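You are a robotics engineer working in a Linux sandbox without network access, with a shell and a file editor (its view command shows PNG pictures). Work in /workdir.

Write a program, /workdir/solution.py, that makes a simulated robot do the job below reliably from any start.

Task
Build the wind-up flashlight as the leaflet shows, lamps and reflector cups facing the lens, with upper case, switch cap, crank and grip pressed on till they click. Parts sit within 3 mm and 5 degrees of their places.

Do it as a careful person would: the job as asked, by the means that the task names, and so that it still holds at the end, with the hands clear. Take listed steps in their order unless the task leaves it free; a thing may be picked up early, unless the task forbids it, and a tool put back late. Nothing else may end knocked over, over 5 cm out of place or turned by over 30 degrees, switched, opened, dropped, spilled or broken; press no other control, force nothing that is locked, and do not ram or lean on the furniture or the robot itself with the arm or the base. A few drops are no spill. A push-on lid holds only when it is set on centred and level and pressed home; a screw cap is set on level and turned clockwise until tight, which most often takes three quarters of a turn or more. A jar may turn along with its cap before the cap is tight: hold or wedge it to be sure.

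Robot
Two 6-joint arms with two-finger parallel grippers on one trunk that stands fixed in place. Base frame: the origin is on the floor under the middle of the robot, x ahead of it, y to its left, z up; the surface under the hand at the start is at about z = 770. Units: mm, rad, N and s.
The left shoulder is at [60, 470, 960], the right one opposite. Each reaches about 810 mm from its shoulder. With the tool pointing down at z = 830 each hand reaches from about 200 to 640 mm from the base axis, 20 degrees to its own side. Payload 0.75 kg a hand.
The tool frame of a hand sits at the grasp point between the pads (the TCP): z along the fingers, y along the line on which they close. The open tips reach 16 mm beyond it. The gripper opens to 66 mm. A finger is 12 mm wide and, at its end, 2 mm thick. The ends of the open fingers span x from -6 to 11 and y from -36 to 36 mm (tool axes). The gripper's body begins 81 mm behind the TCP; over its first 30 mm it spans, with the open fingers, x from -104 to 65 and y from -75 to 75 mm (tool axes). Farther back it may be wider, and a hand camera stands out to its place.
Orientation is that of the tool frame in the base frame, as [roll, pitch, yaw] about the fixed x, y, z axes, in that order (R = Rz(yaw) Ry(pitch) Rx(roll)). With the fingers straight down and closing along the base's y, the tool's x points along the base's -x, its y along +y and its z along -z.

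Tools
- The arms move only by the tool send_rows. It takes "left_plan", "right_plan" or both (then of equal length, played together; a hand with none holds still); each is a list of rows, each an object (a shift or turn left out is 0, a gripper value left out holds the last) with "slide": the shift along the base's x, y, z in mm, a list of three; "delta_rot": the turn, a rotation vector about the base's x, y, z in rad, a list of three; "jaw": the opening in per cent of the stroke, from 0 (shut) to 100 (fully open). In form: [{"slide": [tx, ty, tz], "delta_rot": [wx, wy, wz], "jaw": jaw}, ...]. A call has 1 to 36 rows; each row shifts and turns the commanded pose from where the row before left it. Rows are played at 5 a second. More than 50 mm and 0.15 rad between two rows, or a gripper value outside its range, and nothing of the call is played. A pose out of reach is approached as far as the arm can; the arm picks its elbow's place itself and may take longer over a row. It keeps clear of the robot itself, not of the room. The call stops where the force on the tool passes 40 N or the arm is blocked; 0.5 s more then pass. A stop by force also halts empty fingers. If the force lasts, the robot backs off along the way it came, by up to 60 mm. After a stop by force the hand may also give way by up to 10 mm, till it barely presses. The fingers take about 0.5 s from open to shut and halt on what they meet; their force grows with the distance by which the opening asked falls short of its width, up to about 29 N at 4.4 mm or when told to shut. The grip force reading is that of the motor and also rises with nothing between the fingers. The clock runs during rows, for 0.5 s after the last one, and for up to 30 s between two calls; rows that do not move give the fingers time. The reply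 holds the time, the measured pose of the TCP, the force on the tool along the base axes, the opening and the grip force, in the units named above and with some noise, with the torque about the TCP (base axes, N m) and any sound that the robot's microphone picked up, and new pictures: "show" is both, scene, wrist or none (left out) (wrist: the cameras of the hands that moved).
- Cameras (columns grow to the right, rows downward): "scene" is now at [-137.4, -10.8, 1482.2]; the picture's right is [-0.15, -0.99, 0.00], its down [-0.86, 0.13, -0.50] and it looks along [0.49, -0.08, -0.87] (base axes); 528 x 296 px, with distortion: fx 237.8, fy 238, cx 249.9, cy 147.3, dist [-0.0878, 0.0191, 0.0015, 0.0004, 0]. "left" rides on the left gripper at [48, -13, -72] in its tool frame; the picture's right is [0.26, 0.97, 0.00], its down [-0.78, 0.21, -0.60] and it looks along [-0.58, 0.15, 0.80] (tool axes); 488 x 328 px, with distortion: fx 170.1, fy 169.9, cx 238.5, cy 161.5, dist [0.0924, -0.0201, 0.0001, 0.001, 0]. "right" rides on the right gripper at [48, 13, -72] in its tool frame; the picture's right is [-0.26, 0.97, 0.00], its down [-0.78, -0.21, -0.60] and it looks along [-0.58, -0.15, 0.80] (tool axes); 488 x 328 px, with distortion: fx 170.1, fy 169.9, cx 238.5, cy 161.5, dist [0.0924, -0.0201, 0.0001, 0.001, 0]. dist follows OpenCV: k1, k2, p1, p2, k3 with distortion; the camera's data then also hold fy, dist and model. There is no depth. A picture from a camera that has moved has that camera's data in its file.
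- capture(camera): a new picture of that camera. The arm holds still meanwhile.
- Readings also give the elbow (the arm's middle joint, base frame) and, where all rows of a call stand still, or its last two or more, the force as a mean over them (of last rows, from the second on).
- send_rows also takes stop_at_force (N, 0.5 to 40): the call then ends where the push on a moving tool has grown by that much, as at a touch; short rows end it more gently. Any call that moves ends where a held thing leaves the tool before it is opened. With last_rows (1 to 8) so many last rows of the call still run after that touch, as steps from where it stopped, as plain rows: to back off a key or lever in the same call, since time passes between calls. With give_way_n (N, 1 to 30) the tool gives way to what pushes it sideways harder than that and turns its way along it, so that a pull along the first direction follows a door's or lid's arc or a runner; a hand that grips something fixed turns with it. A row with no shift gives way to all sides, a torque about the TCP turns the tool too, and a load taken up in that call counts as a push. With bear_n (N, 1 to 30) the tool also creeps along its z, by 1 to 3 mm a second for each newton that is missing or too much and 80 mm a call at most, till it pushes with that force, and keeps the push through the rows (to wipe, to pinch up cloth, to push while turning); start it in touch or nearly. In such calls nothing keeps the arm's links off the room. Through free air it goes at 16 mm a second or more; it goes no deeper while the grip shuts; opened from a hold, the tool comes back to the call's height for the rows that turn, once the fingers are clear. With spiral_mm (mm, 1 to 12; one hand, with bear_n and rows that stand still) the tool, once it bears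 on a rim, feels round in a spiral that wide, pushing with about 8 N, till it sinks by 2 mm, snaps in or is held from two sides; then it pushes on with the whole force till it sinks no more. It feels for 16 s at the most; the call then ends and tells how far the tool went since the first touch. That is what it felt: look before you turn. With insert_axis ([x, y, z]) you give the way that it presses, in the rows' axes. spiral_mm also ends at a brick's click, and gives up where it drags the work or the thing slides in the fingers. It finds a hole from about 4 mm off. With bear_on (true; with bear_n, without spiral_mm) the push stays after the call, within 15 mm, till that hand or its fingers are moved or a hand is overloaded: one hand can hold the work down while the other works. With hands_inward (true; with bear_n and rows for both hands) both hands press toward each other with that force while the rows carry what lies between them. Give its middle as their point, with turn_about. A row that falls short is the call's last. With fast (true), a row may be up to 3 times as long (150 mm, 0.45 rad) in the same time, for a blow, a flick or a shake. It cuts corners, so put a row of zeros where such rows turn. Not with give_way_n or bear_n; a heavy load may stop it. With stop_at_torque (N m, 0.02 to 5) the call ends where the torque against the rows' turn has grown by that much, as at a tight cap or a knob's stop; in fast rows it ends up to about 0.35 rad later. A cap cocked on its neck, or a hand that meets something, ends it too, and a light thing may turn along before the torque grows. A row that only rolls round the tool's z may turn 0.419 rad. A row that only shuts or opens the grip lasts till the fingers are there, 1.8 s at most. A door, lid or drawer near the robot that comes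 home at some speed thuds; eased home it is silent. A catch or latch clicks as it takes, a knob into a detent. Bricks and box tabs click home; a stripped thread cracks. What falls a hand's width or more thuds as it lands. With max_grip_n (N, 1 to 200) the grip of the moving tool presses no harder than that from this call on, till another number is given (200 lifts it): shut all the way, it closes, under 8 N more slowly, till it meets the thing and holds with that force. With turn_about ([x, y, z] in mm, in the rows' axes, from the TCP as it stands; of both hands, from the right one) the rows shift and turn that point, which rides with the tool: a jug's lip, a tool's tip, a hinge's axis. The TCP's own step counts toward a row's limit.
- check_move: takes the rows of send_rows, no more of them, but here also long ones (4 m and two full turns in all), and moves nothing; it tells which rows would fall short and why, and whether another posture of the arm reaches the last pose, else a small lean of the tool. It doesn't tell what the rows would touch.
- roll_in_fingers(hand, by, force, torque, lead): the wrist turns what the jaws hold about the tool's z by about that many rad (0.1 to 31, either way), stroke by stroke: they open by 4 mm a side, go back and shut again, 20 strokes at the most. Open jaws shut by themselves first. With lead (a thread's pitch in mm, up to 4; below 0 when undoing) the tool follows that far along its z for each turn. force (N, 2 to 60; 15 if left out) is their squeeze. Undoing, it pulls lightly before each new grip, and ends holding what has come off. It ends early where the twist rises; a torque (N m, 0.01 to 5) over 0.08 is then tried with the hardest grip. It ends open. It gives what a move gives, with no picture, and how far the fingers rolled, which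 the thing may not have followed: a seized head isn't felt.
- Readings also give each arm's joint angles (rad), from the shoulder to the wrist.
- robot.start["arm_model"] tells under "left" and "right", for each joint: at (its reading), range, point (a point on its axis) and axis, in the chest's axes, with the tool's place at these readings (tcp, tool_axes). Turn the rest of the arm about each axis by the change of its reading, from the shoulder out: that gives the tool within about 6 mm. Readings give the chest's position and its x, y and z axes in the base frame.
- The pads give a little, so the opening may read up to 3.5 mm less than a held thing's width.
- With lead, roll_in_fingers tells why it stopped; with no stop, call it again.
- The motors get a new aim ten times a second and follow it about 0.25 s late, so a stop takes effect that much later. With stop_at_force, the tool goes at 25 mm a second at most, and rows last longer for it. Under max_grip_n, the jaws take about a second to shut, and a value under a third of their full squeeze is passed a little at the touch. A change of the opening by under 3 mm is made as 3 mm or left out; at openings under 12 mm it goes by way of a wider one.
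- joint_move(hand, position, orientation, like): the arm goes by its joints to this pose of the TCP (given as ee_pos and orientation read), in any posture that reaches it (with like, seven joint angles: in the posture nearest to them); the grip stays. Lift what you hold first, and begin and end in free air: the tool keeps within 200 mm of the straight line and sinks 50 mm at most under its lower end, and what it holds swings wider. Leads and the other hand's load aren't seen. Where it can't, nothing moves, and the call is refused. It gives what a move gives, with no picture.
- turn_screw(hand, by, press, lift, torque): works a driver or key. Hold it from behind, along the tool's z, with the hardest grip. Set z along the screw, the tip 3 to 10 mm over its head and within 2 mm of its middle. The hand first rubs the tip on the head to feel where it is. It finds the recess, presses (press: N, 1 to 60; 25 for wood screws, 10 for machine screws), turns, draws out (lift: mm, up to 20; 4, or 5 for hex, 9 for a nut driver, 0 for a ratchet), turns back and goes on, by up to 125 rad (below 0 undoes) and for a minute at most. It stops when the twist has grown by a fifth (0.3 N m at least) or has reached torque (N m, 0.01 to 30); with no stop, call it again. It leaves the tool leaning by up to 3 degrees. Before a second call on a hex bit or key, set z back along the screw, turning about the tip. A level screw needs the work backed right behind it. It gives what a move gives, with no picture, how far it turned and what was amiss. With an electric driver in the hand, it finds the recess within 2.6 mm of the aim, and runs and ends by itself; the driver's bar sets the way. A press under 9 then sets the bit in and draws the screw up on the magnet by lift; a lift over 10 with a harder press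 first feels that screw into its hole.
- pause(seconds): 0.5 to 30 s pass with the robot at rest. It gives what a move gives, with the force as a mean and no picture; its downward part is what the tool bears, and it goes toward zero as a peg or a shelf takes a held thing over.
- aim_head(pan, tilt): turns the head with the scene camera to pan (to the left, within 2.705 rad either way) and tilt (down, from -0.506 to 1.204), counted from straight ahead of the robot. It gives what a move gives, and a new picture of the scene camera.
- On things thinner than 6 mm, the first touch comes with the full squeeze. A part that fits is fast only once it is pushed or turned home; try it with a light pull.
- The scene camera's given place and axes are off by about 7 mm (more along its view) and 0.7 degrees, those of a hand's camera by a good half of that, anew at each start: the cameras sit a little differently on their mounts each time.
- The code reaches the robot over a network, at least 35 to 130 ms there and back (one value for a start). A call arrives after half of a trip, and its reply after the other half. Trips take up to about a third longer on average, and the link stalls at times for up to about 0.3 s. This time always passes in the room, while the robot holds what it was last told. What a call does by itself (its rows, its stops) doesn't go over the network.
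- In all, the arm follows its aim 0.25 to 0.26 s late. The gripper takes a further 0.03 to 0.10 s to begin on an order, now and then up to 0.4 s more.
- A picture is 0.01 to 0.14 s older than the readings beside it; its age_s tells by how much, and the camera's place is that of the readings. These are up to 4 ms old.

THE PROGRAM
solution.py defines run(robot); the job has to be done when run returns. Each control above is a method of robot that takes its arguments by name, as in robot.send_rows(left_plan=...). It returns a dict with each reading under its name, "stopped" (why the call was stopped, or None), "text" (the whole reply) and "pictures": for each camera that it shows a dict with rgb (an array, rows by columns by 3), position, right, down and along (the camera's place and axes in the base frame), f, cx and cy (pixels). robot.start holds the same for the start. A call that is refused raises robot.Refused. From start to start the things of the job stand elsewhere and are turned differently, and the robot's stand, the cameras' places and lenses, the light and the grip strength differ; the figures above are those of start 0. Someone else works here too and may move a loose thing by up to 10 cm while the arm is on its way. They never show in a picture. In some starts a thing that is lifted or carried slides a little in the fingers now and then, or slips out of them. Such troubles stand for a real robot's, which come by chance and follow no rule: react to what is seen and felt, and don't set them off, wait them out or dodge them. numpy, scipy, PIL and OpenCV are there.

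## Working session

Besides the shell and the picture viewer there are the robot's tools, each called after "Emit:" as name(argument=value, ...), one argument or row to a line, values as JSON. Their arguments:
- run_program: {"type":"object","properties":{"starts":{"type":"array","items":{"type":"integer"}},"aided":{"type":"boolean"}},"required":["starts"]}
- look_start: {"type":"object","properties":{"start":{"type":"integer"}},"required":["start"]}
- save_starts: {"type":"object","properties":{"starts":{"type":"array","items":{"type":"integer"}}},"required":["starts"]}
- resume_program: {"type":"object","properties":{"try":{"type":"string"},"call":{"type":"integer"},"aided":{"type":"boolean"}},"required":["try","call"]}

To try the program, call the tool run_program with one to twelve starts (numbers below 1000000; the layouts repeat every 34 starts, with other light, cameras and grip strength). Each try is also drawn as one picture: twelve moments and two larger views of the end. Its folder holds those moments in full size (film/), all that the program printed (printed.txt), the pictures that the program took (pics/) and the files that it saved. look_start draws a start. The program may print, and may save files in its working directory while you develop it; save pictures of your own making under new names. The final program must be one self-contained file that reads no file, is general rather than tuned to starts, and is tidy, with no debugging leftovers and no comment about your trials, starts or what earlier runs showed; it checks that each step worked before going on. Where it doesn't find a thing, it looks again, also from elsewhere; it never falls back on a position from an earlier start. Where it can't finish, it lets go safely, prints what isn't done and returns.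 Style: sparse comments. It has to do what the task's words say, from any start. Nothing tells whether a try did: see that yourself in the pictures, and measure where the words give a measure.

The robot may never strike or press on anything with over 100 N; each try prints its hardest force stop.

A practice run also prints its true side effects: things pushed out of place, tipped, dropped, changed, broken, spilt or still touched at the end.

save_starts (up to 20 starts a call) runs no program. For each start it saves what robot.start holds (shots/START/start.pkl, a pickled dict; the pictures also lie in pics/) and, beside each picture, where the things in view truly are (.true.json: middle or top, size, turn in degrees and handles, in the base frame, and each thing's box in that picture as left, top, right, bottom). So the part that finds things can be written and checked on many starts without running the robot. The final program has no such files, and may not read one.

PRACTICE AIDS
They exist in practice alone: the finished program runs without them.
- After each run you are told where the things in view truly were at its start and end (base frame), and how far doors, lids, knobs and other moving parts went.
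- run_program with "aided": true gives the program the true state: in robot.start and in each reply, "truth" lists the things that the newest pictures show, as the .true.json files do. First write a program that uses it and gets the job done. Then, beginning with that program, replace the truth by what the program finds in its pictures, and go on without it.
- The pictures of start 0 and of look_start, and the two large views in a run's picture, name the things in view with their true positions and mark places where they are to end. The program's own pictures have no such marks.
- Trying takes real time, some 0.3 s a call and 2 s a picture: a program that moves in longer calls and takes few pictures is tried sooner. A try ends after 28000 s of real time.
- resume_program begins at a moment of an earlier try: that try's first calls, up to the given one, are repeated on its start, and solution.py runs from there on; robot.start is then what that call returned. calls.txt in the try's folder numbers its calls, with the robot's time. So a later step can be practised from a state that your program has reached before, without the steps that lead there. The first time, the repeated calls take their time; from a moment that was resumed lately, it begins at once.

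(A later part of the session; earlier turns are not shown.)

```bash
cd /workdir; cat src/i_job.py
```

```text
# ---------------------------------------------------------------- keeping track of the bench

class Missing(Exception):
    """Something that cannot be found; the job ends."""


class Part:
    """felt: the hand has just left it where it is thought to be; dislike: extra costs of grasps already tried."""

    def __init__(self, name, kind, host=None, place=I4):
        self.name, self.kind, self.host, self.place = name, kind, host, place
        self.pose, self.built, self.snapped, self.felt = None, False, False, False
        self.dislike = np.zeros((2, len(kind.grasps)))

    @property
    def centre(self):
        return apply(self.pose, self.kind.middle)

    @property
    def seat(self):
        T = self.host.pose @ self.place
        return frame(self.place[:3, :3], T[:3, 3]) if self.host.kind.spins else T

    def misplacement(self):
        """How far the part is beside its seat and above it, and by how many degrees it is turned."""
        D = inv(self.seat) @ self.pose @ self.kind.turns
        off, axes = apply(D[0], self.kind.middle) - self.kind.middle, [2] if self.kind.spins else [0, 1, 2]
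        return norm(off[:2]), off[2], np.arccos(np.clip(D[:, axes, axes].min(1).max(), -1, 1)) / DEG

    def sits(self, leniency=1.0):
        """The pictures tell the tilt of a small part only roughly, but one that is perched on its seat is well off."""
        beside, above, turned = self.misplacement()
        return np.hypot(beside, above) < 2.3 * leniency and turned < (3.5 + 70 / self.kind.radius) * leniency

    def is_engaged(self):
        beside, above, turned = self.misplacement()
        return beside < 5 and above < self.kind.entry - 1 and turned < 16

    def is_on_case(self):
        return self.pose is not None and (np.abs(self.centre[:2]) < [78, 30]).all()


def kit():
    """The parts by name, as far as the leaflet and the fixtures tell where they are."""
    parts = {'lower case': Part('lower case', LOWER_CASE)}
    for name, kind, host, place in STEPS:
        parts[name] = Part(name, kind, parts[host], place)
    for name, x in zip(('lower case', 'lamp board', 'lens'), (0, *HOLDERS)):
        parts[name].pose = shift(x)
    return parts


# Where each arm looks on its side of the bench, and from which direction.
SURVEY = [(30, -30, (0, -0.5, 1)), (20, 0, (0.7, 0, 1)), (60, 0, (-0.4, -0.5, 1)), (60, -130, (0.3, 0.3, 1)),
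          (200, -130, (0, -0.3, 1)), (310, -110, (-0.3, 0, 1)), (290, 20, (0, -0.4, 1)), (230, 65, (-0.2, -0.3, 1)),
          (150, 30, (0.4, -0.3, 1))]


class Workshop:
    """The robot at its bench: it keeps track of the arms, the cameras and the parts."""

    def __init__(self, robot):
        self.robot, self.kit = robot, kit()
        self.arms = [Arm(robot, name) for name in ('left', 'right')]
        self.parts = [self.kit[step[0]] for step in STEPS]
        self.active, self.views, self.random = None, [], np.random.default_rng(0)

    def bodies(self, *but):
        return [(p.kind.shape, p.pose) for p in self.parts if p.pose is not None and p not in but]

    def scenery(self, *but):
        return [(FIXTURES if self.kit['lower case'] in but else BENCH, I4), (TABLE_TOP, I4)] + self.bodies(*but)

    def terrain(self, *but):
        return Terrain([(BENCH, I4)] + self.bodies(*but))

    def go(self, arm, T, jaw, terrain, load=np.zeros((0, 3)), spare=0):
        points = np.vstack([finger_points(max(arm.width, jaw or 0))[::7], BODY, load])
        for _ in range(2):
            arm.travel(T, lambda S: terrain.lift(shift(z=-spare) @ S, points) if terrain else 0, jaw)
            if norm(gap(T, arm.pose) * [1, 1, 1, 200, 200, 200]) < 30:
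                return
        raise Trouble(f'the {arm.name} arm does not get there')

    def park(self, arm):
        T = arm.calibration.room @ frame(DOWN, (300, -430 * arm.side, 1000))
        self.go(arm, T, 66, self.terrain() if arm.calibration.room is not I4 else None)

    def use(self, arm):
        if self.active not in (None, arm):
            self.park(self.active)
        self.active = arm

    def find_bench(self):
        for arm in self.arms:
            self.park(arm)
        for pan, tilt in (0, 1.0), (0, 0.85), (0.25, 0.95), (-0.25, 0.95):
            bench = bench_in(self.robot.aim_head(pan=pan, tilt=tilt)['pictures']['scene'])
            if bench is not None:
                for arm in self.arms:
                    arm.calibration.room = inv(bench)
                return
        raise Missing('the lower case was not found')

    def loosen(self, mm):
        for arm in self.arms:
            arm.calibration.loosen(mm)

    def place_view(self, arm, shot, tries=2, learn=True, held=()):
        """The view of a shot, placed by the bench that it shows, and how well that fits; it also calibrates the arm."""
        origin = np.zeros(3)
        T, doubt = arm.calibration.expect(shot[1], origin)
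        view = arm.view(*shot)
        view.bodies += [(shape, inv(arm.mount) @ H) for shape, H in held]
        others = self.scenery()[1:]
        fit = hunt([view], BENCH, I4, inv(doubt), others, tries)
        if learn and fit.score < 0.35:
            pushed = np.diag([1, 1, 0, 0, 0, MAT_LEVER ** -2]) * 7 ** 2
            wide = hunt([view], BENCH, I4, inv(doubt + pushed), others, 8)
            if wide.score > max(1.2 * fit.score + 0.03, 0.27):
                fit = wide
                self.loosen(7)
        if fit.score > 0.15:
            view.pose = inv(fit.T) @ view.pose
            if learn:
                arm.calibration.learn(shot[1], origin, inv(fit.T) @ T, inv(fit.info))
        return view, fit.score

    def look(self, arm, held=()):
        return self.place_view(arm, arm.shot(), held=held)[0]

    def survey_shots(self, arm, vary=0.0):
        self.use(arm)
        terrain, shots, mirror = self.terrain(), [], np.array([arm.side, 1, 1])
        for x, y, wish in SURVEY:
            target, wish = np.array([[x, y, 0], wish]) * mirror + self.random.normal(size=(2, 3)) * [[20, 20, 0], [0.3, 0.3, 0]] * vary
            T = lookout(arm, terrain, target, 205, wish, 60)[0]
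            if T is not None:
                with suppress(Trouble):
                    self.go(arm, T, 66, terrain, spare=45)
                    shots.append(arm.shot())
        return shots

    def calibrate(self, arm):
        """Surveys the arm's side of the bench and learns the arm's errors from it; returns the views."""
        blank = arm.calibration
        for vary in 0, 1, 1:
            shots, results = self.survey_shots(arm, vary), []
            arm.find_fingers(shots)
            for first in range(3):
                arm.calibration = deepcopy(blank)
                order = shots[first:3] + shots[:first] + shots[3:]
                scores = [self.place_view(arm, shot, (32, 12, 8, 4)[min(k, 3)])[1] for k, shot in enumerate(order)]
                results.append((np.mean(scores[:4]), arm.calibration))
                if results[-1][0] > 0.36:
                    break
            score, arm.calibration = max(results, key=lambda r: r[0])
            if score > 0.2:
                return [self.place_view(arm, shot, learn=False)[0] for shot in shots]
            arm.calibration = blank
        raise Missing(f'the {arm.name} camera does not find the bench')

    def survey(self):
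        return [self.place_view(arm, shot)[0] for arm in self.arms for shot in self.survey_shots(arm, 1)]

    def take_stock(self, views):
        """Checks where the loose parts are thought to be, and looks for those that are not there."""
        loose = [self.kit[name] for name in EASIEST_TO_TELL if not self.kit[name].built]
        for part in loose:
            nearest = [] if part.pose is None else nearest_views(views, part.centre, 3)
            if nearest and self.fit(part, nearest, 2, 3).support < 0.55 * part.kind.plain:
                part.pose = None
        for part in loose:
            if part.pose is None:
                fit = find(part.kind, views, self.bodies())
                part.pose = fit and fit.T

    def close_views(self, centre, bearings=(0, 100, -100, 180, 50, -50), distance=140):
        """Three views of a place from different sides."""
        terrain, views, eyes = self.terrain(), [], []
        first = self.active if abs(centre[0]) < 80 else self.arms[int(centre[0] > 0)]
        for arm in sorted(self.arms, key=lambda arm: arm is not first):
            home = unit((apply(arm.calibration.room, shoulder(arm.side)) - centre) * [1, 1, 0])
            for bearing in bearings:
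                T = lookout(arm, terrain, centre, distance, rot(EZ * bearing * DEG) @ home * 0.75 + EZ, 25)[0]
                if T is None or any(norm((T @ arm.mount)[:3, 3] - eye) < 40 for eye in eyes):
                    continue
                self.use(arm)
                eyes.append((T @ arm.mount)[:3, 3])
                with suppress(Trouble):
                    self.go(arm, T, 66, terrain)
                    views.append(self.look(arm))
                if len(views) == 3:
                    break
            if len(views) > 1:
                self.views = views
                return views
        raise Trouble('the place cannot be seen')

    def more_views(self, centre):
        return self.close_views(centre, (50, -50, 140, -140, 0), 112)

    def fit(self, part, views, mm, degrees, tries=1):
        """A fit of a part near where it is thought to be."""
        info = about(spread(mm, degrees), part.pose[:3, :3] @ part.kind.middle)
        return hunt(views, part.kind.shape, part.pose, info, self.scenery(part), tries)

    def refit_host(self, part, views):
        """The case is loose in its jig and takes along what is built into it; the crank has play of its own."""
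        lower, upper, crank = (self.kit[name] for name in ('lower case', 'upper case', 'crank'))
        case = upper if upper.snapped else lower
        level = frame(rot(EZ * heading(case.pose)), (*case.pose[:2, 3], case.place[2, 3]))
        fit = hunt(views, case.kind.shape, level, spread([0.6, 0.6, 0.25], [0.3, 0.3, 0.6]), self.scenery(case))
        if fit.support > 0.4 * case.kind.plain:
            moved = fit.T @ inv(case.pose)
            for other in self.kit.values():
                if other.built or other in (lower, case):
                    other.pose = moved @ other.pose
        if part.host is crank:
            fit = hunt(views, CRANK.shape, crank.pose, spread([0.6, 0.6, 0.4], [1.5, 1.5, 4]), self.scenery(crank), 4)
            if fit.support > 0.4 * CRANK.plain:
                crank.pose = fit.T

    def track(self, part, views, least=0.5):
        """Fits a part that is on the case; whether it shows."""
        self.refit_host(part, views)
        plain = part.kind.plain
        best, fit = self.fit(part, views, [0.8, 0.8, 1.5], 2.5, 2), self.fit(part, views, [3, 3, 4], 10, 16)
        if fit.support > max(1.25 * best.support + 0.02, 0.55 * plain):
            best = fit
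        if best.support < 0.62 * plain and not part.built and not part.snapped:
            fit = self.fit(part, views, [8, 5, 6], 25, 96)
            others = [(BENCH, I4)] + self.bodies(*(p for p in self.parts if not p.built))
            if fit.support > max(1.5 * best.support, 0.55 * plain) and not intrudes(part.kind, fit.T, others, 2.5):
                best = fit
        if best.support > least * plain:
            part.pose = best.T
        return best.support > least * plain

    def inspect(self, part, centre, least=1.0):
        """Looks at a place from near by; whether the part rests there."""
        kind, views = part.kind, self.close_views(centre)
        rivals = [p for p in self.parts if not p.built and p.pose is not None and norm(p.centre - centre) < 12]
        others = self.scenery(part, *rivals)
        fit = locate(kind, views, centre, others, 4)
        if part.pose is not None:
            fit = max(fit, polish(kind, views, self.fit(part, views, [2, 2, 1], 3), others, 3), key=merit)
            if part.felt and norm(apply(fit.T, kind.middle) - part.centre) < 6:
                least = 0.6
        if not convinces(kind, fit, least) or intrudes(kind, fit.T, self.bodies(*(p for p in self.parts if not p.built))):
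            return False
        if kind.wrong is not None:
            fit, margin = right_way_round(kind, views, fit.T, others)
            if margin < 1.15:
                views = views + self.more_views(apply(fit.T, kind.middle))
                fit = right_way_round(kind, views, fit.T, others)[0]
        for rival in rivals:
            rival.pose = None
        part.pose = fit.T
        return True

    def seek(self, part):
        """Finds a part, looking ever more widely; someone may have moved it."""
        if part.is_on_case():
            views = self.close_views(part.centre)
            if self.track(part, views) or self.track(part, views + self.more_views(part.centre), 0.28 if part.felt else 0.45):
                return
        if part.pose is not None:
            if self.inspect(part, part.centre):
                return
            part.pose, part.felt = None, False
            fit = find(part.kind, self.views, self.bodies())
            if fit and self.inspect(part, apply(fit.T, part.kind.middle)):
                return
        for least in 1.0, 0.85, 0.75:
            views, tried = self.survey(), []
            self.take_stock(views)
            spots = [] if part.pose is None else [part.centre]
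            spots += candidates(part.kind, views, self.bodies(part))[:3]
            spots += candidates(part.kind, views, self.bodies(*(p for p in self.parts if not p.built)))[:4]
            del views
            for spot in spots:
                if all(norm(spot - other) > 12 for other in tried):
                    tried.append(spot)
                    if self.inspect(part, spot, least):
                        return
                    part.pose = None
        raise Missing(f'the {part.name} was not found')


# ---------------------------------------------------------------- handling the parts

class Builder(Workshop):
    """held: the part in the active hand, its pose there and the width by which it is held."""
    held = None

    def hover(self, arm, T, tolerance=0.9):
        """Goes straight to a pose and sees to it that the tool is turned as asked."""
        arm.line(T)
        for _ in range(3):
            if norm(gap(T, arm.pose)[3:]) > tolerance * DEG:
                arm.line(T)

    def check_hold(self, arm):
        part, _, width = self.held
        if not max(0.7, width - 4.5) < arm.width < width + 2.2:
            raise Trouble(f'the {part.name} is not in the fingers as it should be')

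    def grasp(self, arm, part, G, width, graze=0):
        """Brings the fingers round a part by sight and shuts them."""
        kind, play = part.kind, TIGHT_PLAY if graze else PICK_PLAY
        overlap = np.clip(apply(part.pose, kind.shape.points)[:, 2].max() - apply(part.pose @ G, PAD)[2], 4, 12)
        self.use(arm)
        self.go(arm, shift(z=overlap + 26) @ part.pose @ G, np.clip(width + play, 4 + play, 66), self.terrain())
< truncated lines 317-338 >
....shape.points[::5]))

    def hand_view(self, arm):
        part, H, _ = self.held
        view = self.look(arm, [(part.kind.shape, H)])
        view.bodies.pop()
        view.pose = arm.pose @ arm.mount
        return view

    def fit_held(self, arm, view, H, wide=False):
        """A fit of the held part near the pose H in the hand, and its weight as evidence."""
        part, tool = self.held[0], arm.pose
        mm, degrees, tries = ([3, 0.4, 3], [1.5, 10, 3], 16) if wide else ([0.5, 0.25, 0.4], [0.7, 1.7, 0.7], 1)
        info = about(spread(mm, degrees, tool[:3, :3]), tool[:3, :3] @ (PAD - H[:3, 3]))
        fit = hunt([view], part.kind.shape, tool @ H, info, self.scenery(part), tries)
        return inv(tool) @ fit.T, (fit.support - 0.02 * wide) * fit.count ** 0.6

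    def confirms(self, arm, H, rival):
        """Whether the held part also seems to sit at H rather than at a rival pose against another background."""
        start = arm.pose
        places = np.array([shift(x, y, 25) @ start for x, y in ((0, -50), (-45, -25), (45, -25), (-50, 0), (50, 0), (0, 0))])
        self.convey(arm, places[(strain(arm, places) + 0.5 * np.arange(len(places))).argmin()])
        view = self.hand_view(arm)
        weights = [self.fit_held(arm, view, S)[1] for S in (H, rival)]
        self.convey(arm, shift(z=14) @ start)
        self.hover(arm, start, 0.7)
        return weights[0] > 1.25 * weights[1]

    def in_hand(self, arm, host=False):
        """Looks how the part sits in the fingers, and with host where its seat is; returns how far it has slid."""
        part, H, width = self.held

        def distance(S):
            return np.abs(apply(S, part.kind.shape.points) - apply(H, part.kind.shape.points)).max()

        self.check_hold(arm)
        view = self.hand_view(arm)
        (now, weight), (slid, slid_weight) = (self.fit_held(arm, view, H, wide) for wide in (False, True))
        if slid_weight > 1.55 * weight and (distance(slid) < 2.5 or self.confirms(arm, slid, now)):
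            now = slid
        self.held = part, now, width
        if host:
            view.bodies.append((part.kind.shape, inv(arm.mount) @ now))
            self.refit_host(part, [view])
        return distance(now)

    def carry(self, arm, T, options, offset, play, host=False):
        """Brings the held part to an offset from the pose T, or from a better one of options if it slides in the fingers."""
        part, H, width = self.held
        near, far = shift(*offset), shift(*offset + 14 * EZ)
        self.convey(arm, far @ T @ inv(H))
        for looks in range(5):
            before = part.seat if host else I4
            slid = self.in_hand(arm, host)
            H, moved = self.held[1], (part.seat if host else I4) @ inv(before)
            T, options = moved @ T, [(moved @ S, cost) for S, cost in options]
            if slid < 1.5 and looks:
                return T
            if slid > 2:
                T = best_place(arm, part.kind, H, options, self.terrain(), width + play)
                if T is None:
                    break
                if norm(gap(T @ inv(H), arm.pose)[3:]) > 12 * DEG:
                    self.convey(arm, far @ T @ inv(H))
            self.hover(arm, near @ T @ inv(H), 0.7)
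        raise Trouble(f'the {part.name} has slid in the fingers')

    def let_go(self, arm, play):
        part, H, width = self.held
        if arm.width > 0.7:
            part.pose = arm.pose @ H
        arm.ease()
        arm.grip(min(max(width, arm.width) + play + 0.5, 66))
        self.held = None
        self.loosen(1.0)
        arm.rise(18)

    def put_down(self, arm, T):
        T = self.carry(arm, T, [(shift(z=z) @ T, z) for z in (0, 2, 4)], 10 * EZ, PICK_PLAY)
        arm.lower(PAD, apply(T @ inv(self.held[1]), PAD), -0.3)
        self.held[0].felt = True
        self.let_go(arm, PICK_PLAY)

    def descend(self, arm, point, goal, depth):
        """Lowers a point of the held part to a depth over its seat, feeling for the way in; whether it is in."""
        kind, snaps = self.held[0].kind, arm.snaps
        caught = max(min(kind.entry - 2 - kind.give, 0.62 * kind.entry), depth + 1)
        if kind.aside.any():
            arm.settle(point, goal + 0.7 * kind.aside + EZ * (kind.entry + 1.5), 1.0, 3)
        if kind is UPPER_CASE:
            for y in 0, 1.4, -1.4, 2.4, -2.4:
                arm.settle(point, goal + (0, y, kind.entry + 1.8), 0.35)
                if arm.lower(point, goal + EY * y, depth, kind.entry - 1.5) < 5:
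                    return True
                arm.ease()
            return False
        arm.settle(point, goal + EZ * (kind.entry + 1.8), 0.35)
        heights = [np.inf, arm.lower(point, goal, depth - 0.7 * kind.give, kind.entry - 1.5 - kind.give)]
        while caught < heights[-1] < heights[-2] - 1.5 and arm.snaps == snaps:
            arm.feel_round(3.5)
            heights.append(apply(arm.pose, point)[2] - goal[2])
        return heights[-1] <= caught and abs(apply(arm.pose, point)[0] - goal[0]) < 4.5 or arm.snaps > snaps

    def insert(self, arm, T):
        """Sets the held part into its seat and pushes it home."""
        part, snaps = self.held[0], arm.snaps
        kind = part.kind

        def rise():
            return apply(T, kind.middle)[2] - apply(part.seat, kind.middle)[2]

        def mark(X):
            """The point of the tool that is to meet the seat's point X, and that place."""
            point = apply(self.held[1] @ inv(T) @ shift(z=rise()) @ part.seat, X)
            return point, apply(part.seat, X + EZ * kind.entry) - EZ * kind.entry

        for _ in range(3):
            T = self.carry(arm, T, seats(part), kind.aside + EZ * (kind.entry + 9 - rise()), SEAT_PLAY, True)
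            point, goal = mark(kind.nose)
            engaged = self.descend(arm, point, goal, rise())
            self.check_hold(arm)
            if engaged:
                break
            arm.ease()
            self.loosen(1.0)
            arm.rise(max(goal[2] + kind.entry + 8 - apply(arm.pose, point)[2], 6))
        else:
            raise Trouble(f'the {part.name} does not find its seat')
        point, goal = mark(np.zeros(3))
        if arm.snaps == snaps and apply(arm.pose, point)[2] - goal[2] > rise() + 1.5 + kind.clicks:
            arm.lower(point, goal, rise(), np.inf, 8)
        if kind.clicks:
            part.snapped = arm.snaps > snaps or arm.push(point, 31, goal[2] - 2.5 - 2 * kind.give)
        self.let_go(arm, SEAT_PLAY)
        part.pose, part.felt = shift(z=-rise()) @ T, True

    def press(self, part):
        """Presses a part home with the shut fingertips; whether there was room to."""
        kind, terrain = part.kind, self.terrain()
        top = apply(part.pose, kind.top) if kind.clicks else part.centre + kind.top - kind.middle
        poses = LOOKOUTS.copy()
        poses[:, :3, 3] = top + EZ * 3 - poses[:, :3, :3] @ PAD
        choices = [cheapest(poses, strain(arm, poses) + (arm is not self.active), lambda T: terrain.crowding(T, 0))
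                   for arm in self.arms]
        arm, (T, _) = min(zip(self.arms, choices), key=lambda choice: choice[1][1])
        if T is None:
            return False
        self.use(arm)
        self.go(arm, shift(z=22) @ T, 0, terrain)
        self.look(arm)
        self.hover(arm, shift(z=8) @ T)
        self.look(arm)
        tips = PAD + np.array([[-4.85, 0, 0], [4.85, 0, 0]])
        lowness = np.exp(-(tips - PAD) @ T[2, :3] / 0.7)
        point, snaps = lowness @ tips / lowness.sum(), arm.snaps
        depth = -max(part.misplacement()[1], 0) - 3 - kind.give
        arm.settle(point, top + EZ * 3)
        height = arm.lower(point, top, depth, 0, 7)
        if kind.clicks and not part.snapped:
            part.snapped = arm.snaps > snaps or height > depth + 0.4 and arm.push(point, 33, top[2] + depth - 2)
        arm.ease()
        self.loosen(1.0)
        arm.rise(15)
        return True

    def move(self, part, goals):
        """Makes one move of a part toward one of goals; None stands for its seat."""
        for graze in 0, 0.5, 2, 4:
            move = plan(self.arms, part, goals or seats(part), self.terrain(part), graze)
            if move is not None:
                break
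        else:
            return False
        k, grasp, part.pose, T, last = move
        arm, width = self.arms[k], part.kind.widths[grasp]
        lift = part.kind.entry + 5 if part.is_on_case() else 12
        part.dislike[k, grasp] += 1.0
        part.dislike[k, part.kind.widths == width] += 0.7
        self.grasp(arm, part, part.kind.grasps[grasp], width, graze)
        part.pose, part.felt = None, False
        arm.rise(max(lift, 12))
        self.check_hold(arm)
        if last and not goals:
            self.insert(arm, T)
        else:
            self.put_down(arm, T)
        return True

    def make_room(self, part):
        """Takes away the loose part that lies nearest to one that cannot be reached."""
        near = [p for p in self.parts if not p.built and p is not part and p.pose is not None
                and norm(p.centre - part.centre) < p.kind.radius + part.kind.radius + 45]
        for other in sorted(near, key=lambda p: norm(p.centre - part.centre) - p.kind.radius)[:2]:
            self.seek(other)
            if self.move(other, resting_places(other.kind, self.terrain())):
                return
        raise Trouble(f'the {part.name} cannot be grasped')

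    def free_hand(self):
        """After a mishap: lifts the hand clear and puts down what it still holds."""
        arm = self.active
        if self.held is None:
            if arm.force > arm.TOUCH or self.terrain().clearance(arm.pose[None], finger_points(arm.width))[0] < 3:
                arm.ease()
                arm.rise(25)
            return
        part, H, width = self.held
        arm.grip(0)
        if part.pose is not None or arm.width < 0.7:
            pose, under = part.pose, apply(arm.pose, PAD) * [1, 1, 0]
            self.let_go(arm, SEAT_PLAY if part.is_on_case() else PICK_PLAY)
            part.pose = set_down(part.kind, np.eye(3), under) if pose is None else pose
            return
        arm.ease()
        arm.rise(12)
        terrain, R = self.terrain(), (arm.pose @ H)[:3, :3]
        hanging = [(shift(z=z) @ set_down(part.kind, R, spot), 6 + z / 2) for spot in terrain.free_spots(20) for z in (0, 4, 10, 18)]
        T = best_place(arm, part.kind, H, resting_places(part.kind, terrain) + hanging, terrain, arm.width + PICK_PLAY)
        if T is None:
            raise Trouble(f'there is no room to put the {part.name} down')
        self.convey(arm, shift(z=15) @ T @ inv(H))
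        arm.lower(PAD, apply(T @ inv(H), PAD), -0.3)
        self.let_go(arm, PICK_PLAY)

    def build(self, part):
        """Goes on with a part until it is seen in its seat, or has clicked."""
        part.built, pressed = False, False
        for _ in range(16):
            try:
                self.free_hand()
                if part.snapped:
                    self.track(part, self.close_views(part.centre))
                else:
                    self.seek(part)
                part.built = part.snapped if part.kind.clicks else part.sits()
                if part.built:
                    return
                pressed = not pressed and part.is_engaged() and self.press(part)
                if not pressed and not self.move(part, None):
                    self.make_room(part)
            except Trouble as trouble:
                print(f'{part.name}: {trouble}')
        raise Missing(f'the {part.name} does not go into its place')

    def review(self):
        """Before the case is closed: builds anew what has come out of its seat."""
        inner = [p for p in self.parts if p.built]
        for x in -30, 50:
            views = self.close_views(np.array([x, 0, 20.0]))
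            for part in inner:
                if abs(part.centre[0] - x) < 40 and self.track(part, views) and not part.sits(1.5):
                    part.built = False
        for part in inner:
            if not part.built:
                self.build(part)

    def swing_crank(self, by):
        """Takes the crank by its grip, lifts its arm level and winds it on by an angle."""
        crank, grip = self.kit['crank'], self.kit['grip']
        level = frame(rot(EZ * heading(crank.pose)), crank.seat[:3, 3])
        path = [level @ turn(EZ * a) for a in np.linspace(0, by, 2 + int(abs(by) / 0.2))]
        motions = np.array(path + [path[-1] @ turn(-3 * DEG * EY)]) @ inv(crank.pose)
        k, grasp, grip.pose = plan_stroke(self.arms, grip, motions, self.terrain(grip))
        arm = self.arms[k]
        grip.dislike[k, grasp] += 0.5
        self.grasp(arm, grip, GRIP.grasps[grasp], GRIP.widths[grasp])
        start, crank_in_hand = arm.pose, inv(arm.pose) @ crank.pose
        for T in motions @ start:
            arm.line(T, free=False)
            arm.step(PAD, apply(T, PAD), free=False)
            crank.pose = arm.pose @ crank_in_hand
        self.let_go(arm, PICK_PLAY)

    def rest_crank(self):
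        """Sees to it that the crank's arm lies on the switch cap and its hub is down."""
        crank, grip = self.kit['crank'], self.kit['grip']
        for _ in range(8):
            try:
                self.free_hand()
                views = self.close_views(crank.centre)
                self.refit_host(crank, views)
                crank.pose = hunt(views, CRANK.shape, crank.pose, spread(1.5, [3, 3, 7]), self.scenery(crank, grip), 16).T
                grip.pose = grip.seat
                left = wrap(heading(self.kit['upper case'].pose) + np.pi - heading(crank.pose))
                if abs(left) > 10 * DEG:
                    self.swing_crank(np.clip(left, -0.9, 0.9))
                elif angle(crank.pose[:3, 2], EZ) < 5.3 * DEG or not self.press(crank):
                    return
            except Trouble as trouble:
                print(f'crank: {trouble}')
        raise Missing('the crank does not rest on the switch cap')

    def work(self):
        self.find_bench()
        self.take_stock(sum((self.calibrate(arm) for arm in self.arms), []))
        for part in self.parts:
            if part.kind is UPPER_CASE:
                self.review()
            self.build(part)
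        self.rest_crank()

    def withdraw(self):
        for _ in range(2):
            with suppress(Trouble):
                self.free_hand()
        for _ in range(2):
            with suppress(Trouble):
                if self.active:
                    self.park(self.active)
                return


def run(robot):
    builder = Builder(robot)
    try:
        builder.work()
        print('The flashlight is built.')
    except (Trouble, Missing) as trouble:
        print(f'Stopped: {trouble}. Not mounted:', ', '.join(p.name for p in builder.parts if not p.built) or 'nothing')
    finally:
        builder.withdraw()
```

```bash
cd /workdir; cat rig.py; ls runs | tail -15
```

```text
import os; os.environ['OMP_NUM_THREADS']='1'; os.environ['OPENBLAS_NUM_THREADS']='1'
import dev, functools, traceback, resource
from dev import *
cv2.setNumThreads(1)
class G: f=None; depth=0; ims=[]; b=None; robot=None; part=None; low=[]; shots=[]; t0=time.time(); L=None
def log(*a):
    if G.f is None: G.f=open('log.txt','a')
    print('%4d '%(G.robot.n if G.robot else 0)+' '*G.depth+' '.join(str(x) for x in a),file=G.f,flush=True)
def f1(v,d=1): return ','.join('%.*f'%(d,x) for x in np.ravel(v))
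def pstr(p):
    if p.pose is None: return p.name+'@None'
    return '%s@%s t%.0f'%(p.name,f1(p.centre),angle(p.pose[:3,2],EZ)/DEG)
class Count:
    def __init__(s,r,n=0):
        s.r=r; s.n=n; s.start=r.start; s.Refused=r.Refused; s.truth={}
        if n: s.start={**r.start,'pictures':pickle.load(open('/workdir/shots/0/start.pkl','rb'))['pictures']}
    def __getattr__(s,k):
        f=getattr(s.r,k)
        def g(*a,**kw):
            s.n+=1; r=f(*a,**kw)
            pickle.dump((s.n,k,kw,{x:y for x,y in r.items() if x not in('pictures','truth','text')},'out of reach' in r['text']),open('sends.pkl','ab'))
            if r.get('truth') and r.get('pictures'):
                s.truth={}
                for t in r['truth']: s.truth.setdefault(t['name'],[]).append(t)
            return r
        return g
def true_of(p):
    l=G.robot.truth.get(TNAME.get(p.name),[])
    if not l or G.L is None: return ''
    B=inv(case_of(G.L)); ref=p.centre if p.pose is not None else np.zeros(3)
    t=min(l,key=lambda t:norm(apply(B,t['centre'])-ref))
    return ' TRUE %s t%s y%s'%(f1(apply(B,t['centre'])),t.get('tilt'),t.get('yaw'))
def show(v):
    if isinstance(v,Part): return pstr(v)
    if isinstance(v,Arm): return v.name
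    if isinstance(v,np.ndarray) and v.shape==(4,4): return 'T(%s l%.0f)'%(f1(v[:3,3]),min(angle(v[:3,2],EZ),angle(v[:3,2],-EZ))/DEG)
    if isinstance(v,np.ndarray) and v.size<=6: return f1(v)
    if isinstance(v,(bool,np.bool_)): return str(v)
    if isinstance(v,(float,int)): return '%.2f'%v
    if isinstance(v,Fit): return 'fit(%.2f n%d %s)'%(v.support,v.count,show(v.T))
    if v is None: return '-'
    return '.'
def traced(cls,name,after=None):
    f=getattr(cls,name)
    @functools.wraps(f)
    def g(self,*a,**k):
        log('>',name,*[show(v) for v in a]); G.depth+=1
        try: r=f(self,*a,**k)
        except Exception as e:
            G.depth-=1; log('!',name,repr(e)[:200]); raise
        G.depth-=1
        if r is not None and show(r)!='.' or after: log('<',name,show(r),after(self,*a) if after else '')
        return r
    setattr(cls,name,g)
def state(self,p,*a): return pstr(p)+true_of(p)+(' mis '+f1(p.misplacement()) if p.is_on_case() else '')
for n in 'calibrate survey close_views grasp carry let_go put_down insert descend press move make_room review swing_crank rest_crank withdraw in_hand confirms'.split(): traced(Builder,n)
for n in 'track inspect seek'.split(): traced(Builder,n,state)
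traced(Builder,'take_stock',lambda s,*a:'\n'+'\n'.join('        '+pstr(p)+'   was '+(f1(true_part(G.L,p.name)[0]) if G.L is not None and true_part(G.L,p.name)[0] is not None else '?') for p in s.parts))
for n in 'push feel_round'.split(): traced(Arm,n)
traced(Arm,'lower',lambda s,*a:'F%.0f'%s.force)
traced(Arm,'find_fingers')
_send=Arm.send
def send(self,steps,*a,**o):
    try: return _send(self,steps,*a,**o)
    finally:
        r=self.reply; txt=' | '.join(l[:160] for l in r['text'].split('\n') if l and not l.startswith(('left_','right_','time','chest','head pan','truth','left joints','right joints','stops so far')))
        fr=sys._getframe(1); names=[]
        while fr.f_code.co_filename.endswith('f_arm.py'): names.append(fr.f_code.co_name); fr=fr.f_back
        log('  .',self.name[0],names[-1] if names else '',len(steps),'pad',f1(apply(self.pose,PAD)),'w%.1f'%self.width,'F'+f1(r[self.name+'_contact_force'],0),txt,('STOP '+r['stopped']) if r['stopped'] else '')
Arm.send=send
def picture(part,fit,view,tag):
    w=max(70,part.kind.radius*2.6*view.f/norm(view.pose[:3,3]-apply(fit.T,part.kind.middle)))
    G.ims.append(overlay(view,[(part.kind.shape,fit.T)],view.see(apply(fit.T,part.kind.middle)),(w,w),160/w,'%d %s %.2f'%(G.robot.n,tag[:6],fit.support),gamma=.75))
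    k=(len(G.ims)-1)//60; sheet(G.ims[k*60:],10,'ov%d.png'%k)
    if len(G.ims)%60==0: G.ims[:]=[None]*len(G.ims)
def owner(shape):
    ps=[p for p in G.b.kit.values() if p.kind.shape is shape]
    return ps[0] if ps else None
_hunt=dev.hunt
def hunt(views,shape,T,info,*a,**k):
    fit=_hunt(views,shape,T,info,*a,**k); p=G.b and owner(shape)
    fr=sys._getframe(1)
    while fr.f_code.co_name in('fit','<listcomp>','<genexpr>','fit_held'): fr=fr.f_back
    c=fr.f_code.co_name
    if p:
        log('  ~',c,p.name,'sup %.2f/%.2f n%d'%(fit.support,p.kind.plain,fit.count),'d',f1(gap(fit.T@shift(*p.kind.middle),T@shift(*p.kind.middle))*U),'at',f1(apply(fit.T,p.kind.middle)),'t%.1f'%(angle(fit.T[:3,2],EZ)/DEG),true_of(G.part) if G.part and G.part.kind is p.kind else '')
        if p.kind is not LOWER_CASE and c!='take_stock': picture(p,fit,views[0],c)
    else: log('  ~',c,'score %.2f'%fit.score,f1(gap(fit.T,T)*U))
    return fit
dev.hunt=hunt
def fitted(name):
    f=getattr(dev,name)
    def g(kind,views,*a,**k):
        r=f(kind,views,*a,**k); fit=r[0] if isinstance(r,tuple) else r; p=owner(kind.shape)
        log('  ~',name,p.name,'none' if fit is None else 'sup %.2f/%.2f n%d at %s t%.0f'%(fit.support,kind.plain,fit.count,f1(apply(fit.T,kind.middle)),angle(fit.T[:3,2],EZ)/DEG),'margin %.2f'%r[1] if isinstance(r,tuple) else '')
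        if fit is not None and sys._getframe(1).f_code.co_name=='inspect': picture(p,fit,views[0],name)
        return r
    setattr(dev,name,g)
for n in 'locate right_way_round find'.split(): fitted(n)
_pv=Builder.place_view
def place_view(self,arm,shot,*a,**k):
    v,s=_pv(self,arm,shot,*a,**k)
    if G.keep:
        pic={**shot[0],'rgb':None}
        pickle.dump(dict(n=G.robot.n,arm=arm.name,shot=(pic,*shot[1:]),png=cv2.imencode('.png',np.asarray(shot[0]['rgb']))[1],pose=v.pose,tool=arm.calibration.tool(shot[1]),mount=arm.mount,gains=arm.gains,score=s,truth=G.robot.truth,parts=[(p.pose,p.built) for p in self.kit.values()],held=self.held and (self.held[0].name,*self.held[1:])),open('views.pkl','ab'))
    return v,s
G.keep=True
_lo=Builder.loosen
def loosen(self,mm):
    if mm>2: log('LOOSEN',mm)
    _lo(self,mm)
Builder.loosen=loosen
Builder.place_view=place_view
def save(b,name):
    st=dict(calls=G.robot.n,L=G.L,parts=[(p.pose,p.built,p.snapped,p.felt) for p in b.kit.values()],active=b.active and b.active.name,arms=[{k:v for k,v in a.__dict__.items() if k not in('robot','calibration','slack','reply')}|dict(cal=a.calibration.__dict__,slack=a.slack.__dict__) for a in b.arms])
    pickle.dump(st,open(name+'.pkl','wb')); log('SAVED',name,G.robot.n)
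def load(b,st):
    for p,s in zip(b.kit.values(),st['parts']): p.pose,p.built,p.snapped,p.felt=(*s,False)[:4]
    for a,d in zip(b.arms,st['arms']):
        a.calibration.__dict__.update(d.pop('cal')); a.slack.__dict__.update(d.pop('slack')); a.__dict__.update(d)
        if a.name==st['active']: b.active=a
_build=Builder.build
def build(self,part):
    save(self,'s%d'%self.parts.index(part)); G.part=part; n=G.robot.n
    log('==== BUILD',part.name,'robot time %.0f'%self.active.time,'real %.0f'%(time.time()-G.t0),'cpu %.0f'%time.process_time(),'MB',resource.getrusage(0).ru_maxrss//1024)
    _build(self,part); log('==== DONE',state(self,part)); G.summary.append('%s:%d'%(part.name.replace(' ','')[:4],G.robot.n-n))
G.summary=[]
Builder.build=build
_rest=Builder.rest_crank
def rest_crank(self): save(self,'s13'); G.part=self.kit['crank']; _rest(self)
Builder.rest_crank=rest_crank
_init=Builder.__init__
def init(self,robot): _init(self,robot); G.b=self
Builder.__init__=init
def _print(*a): log('PRINT',*a); print(*[str(x)[:100] for x in a])
dev.print=_print
def start(robot):
    G.robot=Count(robot)
    if robot.start.get('truth'): G.L=int(truth_of(robot))
    else:
        d=os.getcwd().split('start')[-1].split('/')[0]
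        G.L=int(d)%34 if d.isdigit() else None
    log('layout',G.L,os.getcwd())
    try: dev.run(G.robot)
    except Exception: log(traceback.format_exc()); print(traceback.format_exc()[-600:])
    print(' '.join(G.summary),'calls',G.robot.n,'real %.0f cpu %.0f'%(time.time()-G.t0,time.process_time()))
def resume(robot,fn,body=None):
    st=pickle.load(open(fn,'rb')); G.robot=Count(robot,st['calls']); G.L=st['L']; b=Builder(G.robot); load(b,st)
    try:
        if body: body(b)
        else:
            for p in b.parts:
                if not p.built:
                    if p.kind is UPPER_CASE: b.review()
                    b.build(p)
            b.rest_crank()
    except Exception: log(traceback.format_exc()); print(traceback.format_exc()[-600:])
    b.withdraw()
    print(' '.join(G.summary),'calls',G.robot.n,'real %.0f cpu %.0f'%(time.time()-G.t0,time.process_time()))
def views_of(run):
    f=open('/workdir/runs/%s/views.pkl'%run,'rb'); out=[]
    while True:
        try: out.append(pickle.load(f))
        except EOFError: return out
def view_from(e):
    v=View({**e['shot'][0],'rgb':cv2.imdecode(e['png'],1)},e['gains']); v.pose=e['pose']; v.bodies=[(Shape(fingers(e['shot'][2]),50),inv(e['mount']))]; return v
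035_start64
035_start66
036_start63
037_start63
038_start63
039_start70
039_start71
039_start75
039_start76
039_start77
039_start82
039_start83
039_start87
039_start89
039_start97
```

```bash
cd /workdir; sed -n 310,342p src/i_job.py; cat src/f_arm.py
```

```text
    def grasp(self, arm, part, G, width, graze=0):
        """Brings the fingers round a part by sight and shuts them."""
        kind, play = part.kind, TIGHT_PLAY if graze else PICK_PLAY
        overlap = np.clip(apply(part.pose, kind.shape.points)[:, 2].max() - apply(part.pose @ G, PAD)[2], 4, 12)
        self.use(arm)
        self.go(arm, shift(z=overlap + 26) @ part.pose @ G, np.clip(width + play, 4 + play, 66), self.terrain())
        for mm in 0.8, 0.4:
            fit = self.fit(part, [self.look(arm)], [mm, mm, 0.3], [1, 1, 0.5 + mm])
            if fit.count > 25 and fit.support < 0.35 * kind.plain:
                raise Trouble(f'the {part.name} is no longer there')
            part.pose = fit.T
            if mm > 0.5:
                self.hover(arm, shift(z=overlap + 9) @ part.pose @ G)
        goal = apply(part.pose @ G, PAD)
        arm.settle(PAD, goal + EZ * (overlap + 2), 0.8, 4)
        to_ground = np.ptp(apply(part.pose, kind.shape.points)[:, 2]) < 6
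        if arm.lower(PAD, goal, -2.5 if to_ground else 0.8) > 2.5 + 0.6 * graze:
            raise Trouble('the fingers are blocked')
        arm.ease()
        arm.settle(PAD, np.r_[goal[:2], apply(arm.pose, PAD)[2]] if to_ground else goal, 0.5, 3)
        miss = gap(inv(arm.pose) @ part.pose @ G @ shift(*PAD), shift(*PAD))
        arm.grip(0)
        self.held = part, nudge(shift(*PAD), miss * [1, 0, 1, 0, 1, 0]) @ shift(*-PAD) @ inv(G), width
        self.check_hold(arm)

    def convey(self, arm, T):
        part, H, _ = self.held
        self.go(arm, T, None, self.terrain(), apply(H, part.kind.shape.points[::5]))

    def hand_view(self, arm):
        part, H, _ = self.held
        view = self.look(arm, [(part.kind.shape, H)])


# ---------------------------------------------------------------- one arm

class Trouble(Exception):
    """A step that did not work."""


class Slack:
    """How far each joint's command leads it within its friction band, tracked by a particle filter."""
    BAND = np.array([3, 14, 8, 3, 4, 3]) * 1e-3

    def __init__(self, n=400):
        self.random = np.random.default_rng(1)
        self.band = self.BAND[:, None] * np.exp(0.3 * self.random.normal(size=(6, n)))
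        self.forget()

    def forget(self):
        self.lead = self.band * self.random.uniform(-1, 1, self.band.shape)

    def follow(self, orders, moved, seconds, noise, free):
        """Updates the particles after a run of orders. When the tool is not free, the lead beyond the band is a push."""
        shape = self.band.shape
        orders = orders[..., None] + np.zeros(shape)
        orders[-1] += noise @ self.random.normal(size=(noise.shape[1], shape[1]))
        held, lead = self.lead, self.lead + orders.sum(0)
        if not free:
            self.lead = lead - moved[:, None]
            return
        for order in orders:
            held = np.clip(held + order, -self.band, self.band)
        held *= np.exp(-seconds / 17)
        off = (lead - held - moved[:, None]) / (0.0006 + 0.05 * np.abs(moved[:, None]))
        weight = np.cumsum((1 + off ** 2 / 4) ** -2.5, 1)
        picks = np.array([np.searchsorted(w, (np.arange(shape[1]) + 0.5) / shape[1] * w[-1]) for w in weight])
        self.lead = np.take_along_axis(held, picks, 1)
        usual = self.BAND[:, None]
        band = np.take_along_axis(self.band, picks, 1)
        self.band = usual * (band / usual) ** 0.995 * np.exp(0.025 * self.random.normal(size=shape))

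    def best_shift(self, to_joints, to_miss, miss):
        """The shift of the command that is likeliest to remove a miss."""
        band, lead = self.band[:, ::8], self.lead[:, ::8]
        best = np.linalg.solve(to_miss @ to_joints, miss)
        for width in 5.0, 2.5, 1.2, 0.6, 0.3, 0.15:
            shifts = best + width * np.r_[np.zeros((1, 3)), self.random.normal(size=(150, 3))]
            ahead = lead + (shifts @ to_joints.T)[..., None]
            gain = to_miss @ (ahead - 0.95 * np.clip(ahead, -band, band))
            cost = ((gain.mean(2) - miss) ** 2 + 0.4 * gain.var(2)).sum(1) + 0.004 * (shifts ** 2).sum(1)
            best = shifts[cost.argmin()]
        return best


def straight(start, end):
    """Poses along a straight move that slows down at its end."""
    d = gap(end, start)
    size = max(norm(d[:3]) / 12, norm(d[3:]) / 0.08)
    n = int(size) + 2 if size > 0.05 else 0
    return [nudge(start, d * (1 - (1 - (k + 1) / n) ** 1.6)) for k in range(n)]


class Arm:
    STIFFNESS, TOUCH = np.array([43, 265, 227, 10, 37, 10]) * 1e3, 5.5

    def __init__(self, robot, name):
        self.robot, self.name, self.side = robot, name, 1 if name == 'right' else -1
        self.calibration, self.slack = Calibration(self.side), Slack()
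        self.gains, self.snaps = np.ones(3), 0
        self.read(robot.start)
        self.mount = inv(forward(self.side, self.q) @ self.calibration.flange()) @ View(robot.start['pictures'][name]).pose

    def read(self, reply):
        self.reply, self.time = reply, reply['time']
        self.q = read_joints(self.name, reply)
        self.width, self.force = reply[self.name + '_width'], reply[self.name + '_contact_force'][2]
        self.snaps += any(line.startswith('heard') and 'snap' in line for line in reply['text'].splitlines())

    @property
    def pose(self):
        return self.calibration.tool(self.q)

    def sag(self, q):
        return chain(self.side, q)[1][2] * [0, 4.2e-5, 2.5e-5, 0, 0, 0]

    def aim(self, aims, **options):
        """Moves the joints' commands from the first of aims through the others."""
        poses = [forward(self.side, q + self.sag(q)) for q in aims]
        return self.send(list(map(gap, poses[1:], poses)), np.diff(aims, axis=0), **options)

    def send(self, steps, orders=np.zeros((1, 6)), jaw=None, free=True, jaw_step=0, **options):
        """Plays steps (shift and turn) that change the joints' commands by orders."""
        rows = []
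        for k, d in enumerate(steps):
            n = int(max(norm(d[:3]) / 48, norm(d[3:]) / 0.145)) + 1
            rows += [dict(slide=(d[:3] / n).tolist(), delta_rot=(d[3:] / n).tolist()) for _ in range(n)]
            if k == jaw_step and jaw is not None:
                rows[-n]['jaw'] = float(np.clip(jaw / 0.66, 0, 100))
        q, then = self.q, self.time
        for k in range(0, len(rows), 36):
            try:
                self.read(self.robot.send_rows(**{self.name + '_plan': rows[k:k + 36]}, **options))
            except self.robot.Refused as refusal:
                raise Trouble(refusal)
            stopped = self.reply['stopped']
            if stopped or 'out of reach' in self.reply['text'] or 'bear_n' in options:
                self.slack.forget()
                if 'bear_n' in options or 'now the measured one' in (stopped or ''):
                    self.slack.lead -= 0.6 * self.sag(self.q)[:, None]
                if stopped and free:
                    raise Trouble(stopped)
                return
        rough = np.linalg.pinv(chain(self.side, self.q)[1])[:, 3:] * 0.004 * np.any(np.array(steps)[:, 3:])
        noise = np.c_[np.eye(6) * 0.0005 * np.any(steps), rough]
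        free = free and (len(rows) > 3 or abs(self.force) < self.TOUCH)
        self.slack.follow(orders, self.q - q, min(self.time - then - 0.2 * len(rows), 20), noise, free)

    def follow(self, path, **options):
        """Goes along joint angles, taking up the slack wherever a joint turns round."""
        path = np.vstack([self.q, path])
        band, leads = self.slack.band.mean(1), [self.slack.lead.mean(1)]
        for step in np.diff(path, axis=0):
            leads.append(np.clip(leads[-1] + 6 * step, -0.9 * band, 0.9 * band))
        self.aim(path + leads, **options)

    def to_joints(self):
        return np.linalg.pinv(chain(self.side, self.q + self.slack.lead.mean(1))[1])[:, :3]

    def slide(self, shifts, **options):
        """Pure shifts of the command; they are carried out more finely than turns."""
        return self.send([np.r_[d, 0, 0, 0] for d in shifts], shifts @ self.to_joints().T, **options)

    def line(self, T, **options):
        self.follow([self.calibration.joints(S) for S in straight(self.pose, T) or [T]], **options)

    def step(self, point, goal, **options):
        """One fine step that brings a point of the tool to a goal."""
        here = apply(self.pose, point)
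        W = np.diag([1, 1, 0.5])
        J = self.calibration.tool(self.q, here)[1][:3, :6]
        d = self.slack.best_shift(self.to_joints(), W @ J, W @ (goal - here))
        return self.slide([0.75 * d, 0.25 * d] if norm(d) > 3 else [d], **options)

    def settle(self, point, goal, tolerance=0.4, tries=6):
        for _ in range(tries):
            if norm((goal - apply(self.pose, point)) * [1, 1, 0.4]) < tolerance or self.force > self.TOUCH + 1:
                return
            self.step(point, goal)
        if norm((goal - apply(self.pose, point)) * [1, 1, 0.4]) > 3.5:
            raise Trouble('the hand does not get there')

    def lower(self, point, goal, depth, guided=-np.inf, force=TOUCH):
        """Lowers a point of the tool over a goal until it is down to depth or bears with a force; returns its height.

        Below the height guided, it is left to the seat to steer."""
        before = np.inf
        for _ in range(22):
            here = apply(self.pose, point)
            height = here[2] - goal[2]
            if height < depth + 0.4 or self.force > force + 4 * (before - height > 1):
                break
            before = height
            self.step(point, np.r_[(here if height < guided else goal)[:2], goal[2] + max(height - 2.4, depth - 0.6)])
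        return apply(self.pose, point)[2] - goal[2]

    def ease(self):
        for _ in range(4):
            if self.force > self.TOUCH - 1:
                self.slide([EZ * min(0.6 * self.force - 1.5, 3)], free=False)

    def rise(self, height):
        start = apply(self.pose, PAD)
        for z in np.linspace(0, 1, int(height / 5) + 2)[1:] ** 1.3 * height:
            self.step(PAD, start + EZ * z)

    def travel(self, T, lift, jaw=None):
        """A move by the joints, raised wherever lift(pose) asks for it."""
        joints, tool = self.calibration.joints, self.calibration.tool
        start, end = (shift(z=lift(S)) @ S for S in (self.pose, T))
        q0, q1 = joints(start), joints(end)
        poses = [tool(q0 + (q1 - q0) * t) for t in np.linspace(0, 1, 13)]
        n = int(sum(max(norm(d[:3]) / 30, norm(d[3:]) / 0.1) for d in map(gap, poses[1:], poses))) + 3
        t = np.arange(1, n) / n
        poses = [tool(q0 + (q1 - q0) * k) for k in 0.35 * t + 0.65 * t * t * (3 - 2 * t)]
        lifts = np.array([lift(S) for S in poses])
        poses = [shift(z=(lifts - 8 * np.abs(np.arange(n - 1) - k)).max()) @ S for k, S in enumerate(poses)]
        up = straight(self.pose, start)
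        self.follow([joints(S) for S in up + poses + [end] + straight(end, T)], jaw=jaw, jaw_step=len(up))

    def bear(self, point, force):
        """Loads the joints so that a point of the tool, which is in touch, pushes down with a force."""
        upward = self.calibration.tool(self.q, apply(self.pose, point))[1][2, :6]
        load = -upward * np.clip(force - self.force, -20, 6) / self.STIFFNESS
        self.aim(self.q + self.slack.lead.mean(1) + np.outer([0, 0.33, 0.67, 1, 1, 1], load), free=False)

    def push(self, point, limit, floor):
        """Pushes down ever harder, up to a snap, a force or a height, and lets up again; whether it snapped."""
        snaps = self.snaps
        for force in np.minimum(np.arange(8, limit + 8, 3.5), limit):
            self.bear(point, force)
            if self.snaps > snaps or self.reply['stopped'] or apply(self.pose, point)[2] < floor:
                break
        for _ in range(5):
            if self.force > 7:
                self.bear(point, self.force / 2 + 1)
        return self.snaps > snaps

    def feel_round(self, radius):
        self.send(np.zeros((2, 6)), free=False, bear_n=4, spiral_mm=radius, insert_axis=[0, 0, -1])

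    def grip(self, width):
        self.send(np.zeros((3, 6)), jaw=width, free=width > 0)

    def shot(self):
        self.send(np.zeros((1, 6)), show='wrist')
        return self.reply['pictures'][self.name], self.q, self.width

    def view(self, picture, q, width):
        view = View(picture, self.gains)
        view.pose = self.calibration.tool(q) @ self.mount
        view.bodies = [(Shape(fingers(width), 50), inv(self.mount))]
        return view

    def find_fingers(self, shots):
        """Colour gains and the camera's true place on the hand, from shots with open fingers."""
        pictures, q, _ = zip(*shots)
        self.gains = np.median([g for g in map(white_balance, pictures) if g is not None], 0)
        given = [inv(forward(self.side, a)) @ View(p).pose for p, a in zip(pictures, q)]
        view = View({**pictures[0], 'rgb': np.mean([p['rgb'] for p in pictures], 0)}, self.gains)
        view.pose = inv(self.calibration.flange()) @ nudge(given[0], np.mean([gap(T, given[0]) for T in given], 0))
        fit = hunt([view], Shape(fingers(self.width)[:4]), np.eye(4), spread(3.5, 0.5), tries=24)
        self.mount = inv(fit.T) @ view.pose
        return fit.score
```

Emit:
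resume_program(
  try="039_start83",
  call=487,
  aided=true,
)

```text
start 83: the program ran to its end; ended at 1681 s after 385 calls; force stops 0; side effects: none; picture: runs/040_start83/film.png
truly, at the start (base frame, mm): dynamo middle [536.0, -33.0, 791.0], turned -9.0 degrees; storage cell middle [482.0, 180.0, 789.0], turned 124.0 degrees; storage cell middle [475.0, 334.0, 789.0], turned 100.0 degrees; small gear middle [548.0, 308.0, 788.0], turned -137.0 degrees; middle gear middle [587.0, 145.0, 781.0], turned -99.0 degrees; drive gear middle [403.0, 349.0, 792.0], turned 165.0 degrees; lamp board middle [520.0, -65.0, 794.0], turned -90.0 degrees; triple reflector middle [404.0, 15.0, 794.0], turned -81.0 degrees; front lens middle [520.0, -125.0, 794.0], turned -90.0 degrees; upper case middle [390.0, 130.0, 792.0], turned -104.0 degrees; switch cap middle [436.0, -20.0, 783.0], turned 65.0 degrees; winding crank middle [497.0, -180.0, 786.0], turned -114.0 degrees; crank grip middle [353.0, -200.0, 786.0], turned -178.0 degrees; assembly board middle [460.0, 70.0, 779.0], turned -90.0 degrees; lower case middle [520.0, 70.0, 796.0], turned -90.0 degrees
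truly, at the end (base frame, mm): upper case middle [521.0, 70.0, 812.0], turned -90.0 degrees; switch cap middle [521.0, 18.0, 824.0], turned 75.0 degrees; winding crank middle [522.0, 26.0, 833.0], turned 89.0 degrees; crank grip middle [521.0, -1.0, 843.0], turned -83.0 degrees; battery stand middle [380.0, 525.0, 781.0], turned -90.0 degrees; untested alkaline battery middle [642.0, -306.0, 779.0], turned 17.0 degrees; test battery box middle [642.0, -280.0, 791.0], turned -95.0 degrees; rechargeable battery box middle [675.0, -416.0, 791.0], turned -104.0 degrees; sponge middle [665.0, -530.0, 786.0]; rechargeable battery middle [676.0, -440.0, 779.0], turned 168.0 degrees
truly, parts that move: test key slides from 0 (shut) to 2 (open) mm: -0 at the start, -0 to -0 on the way, -0 at the end
lens:59 uppe:84 swit:60 cran:100 grip:60 calls 872 real 1400 cpu 77
```

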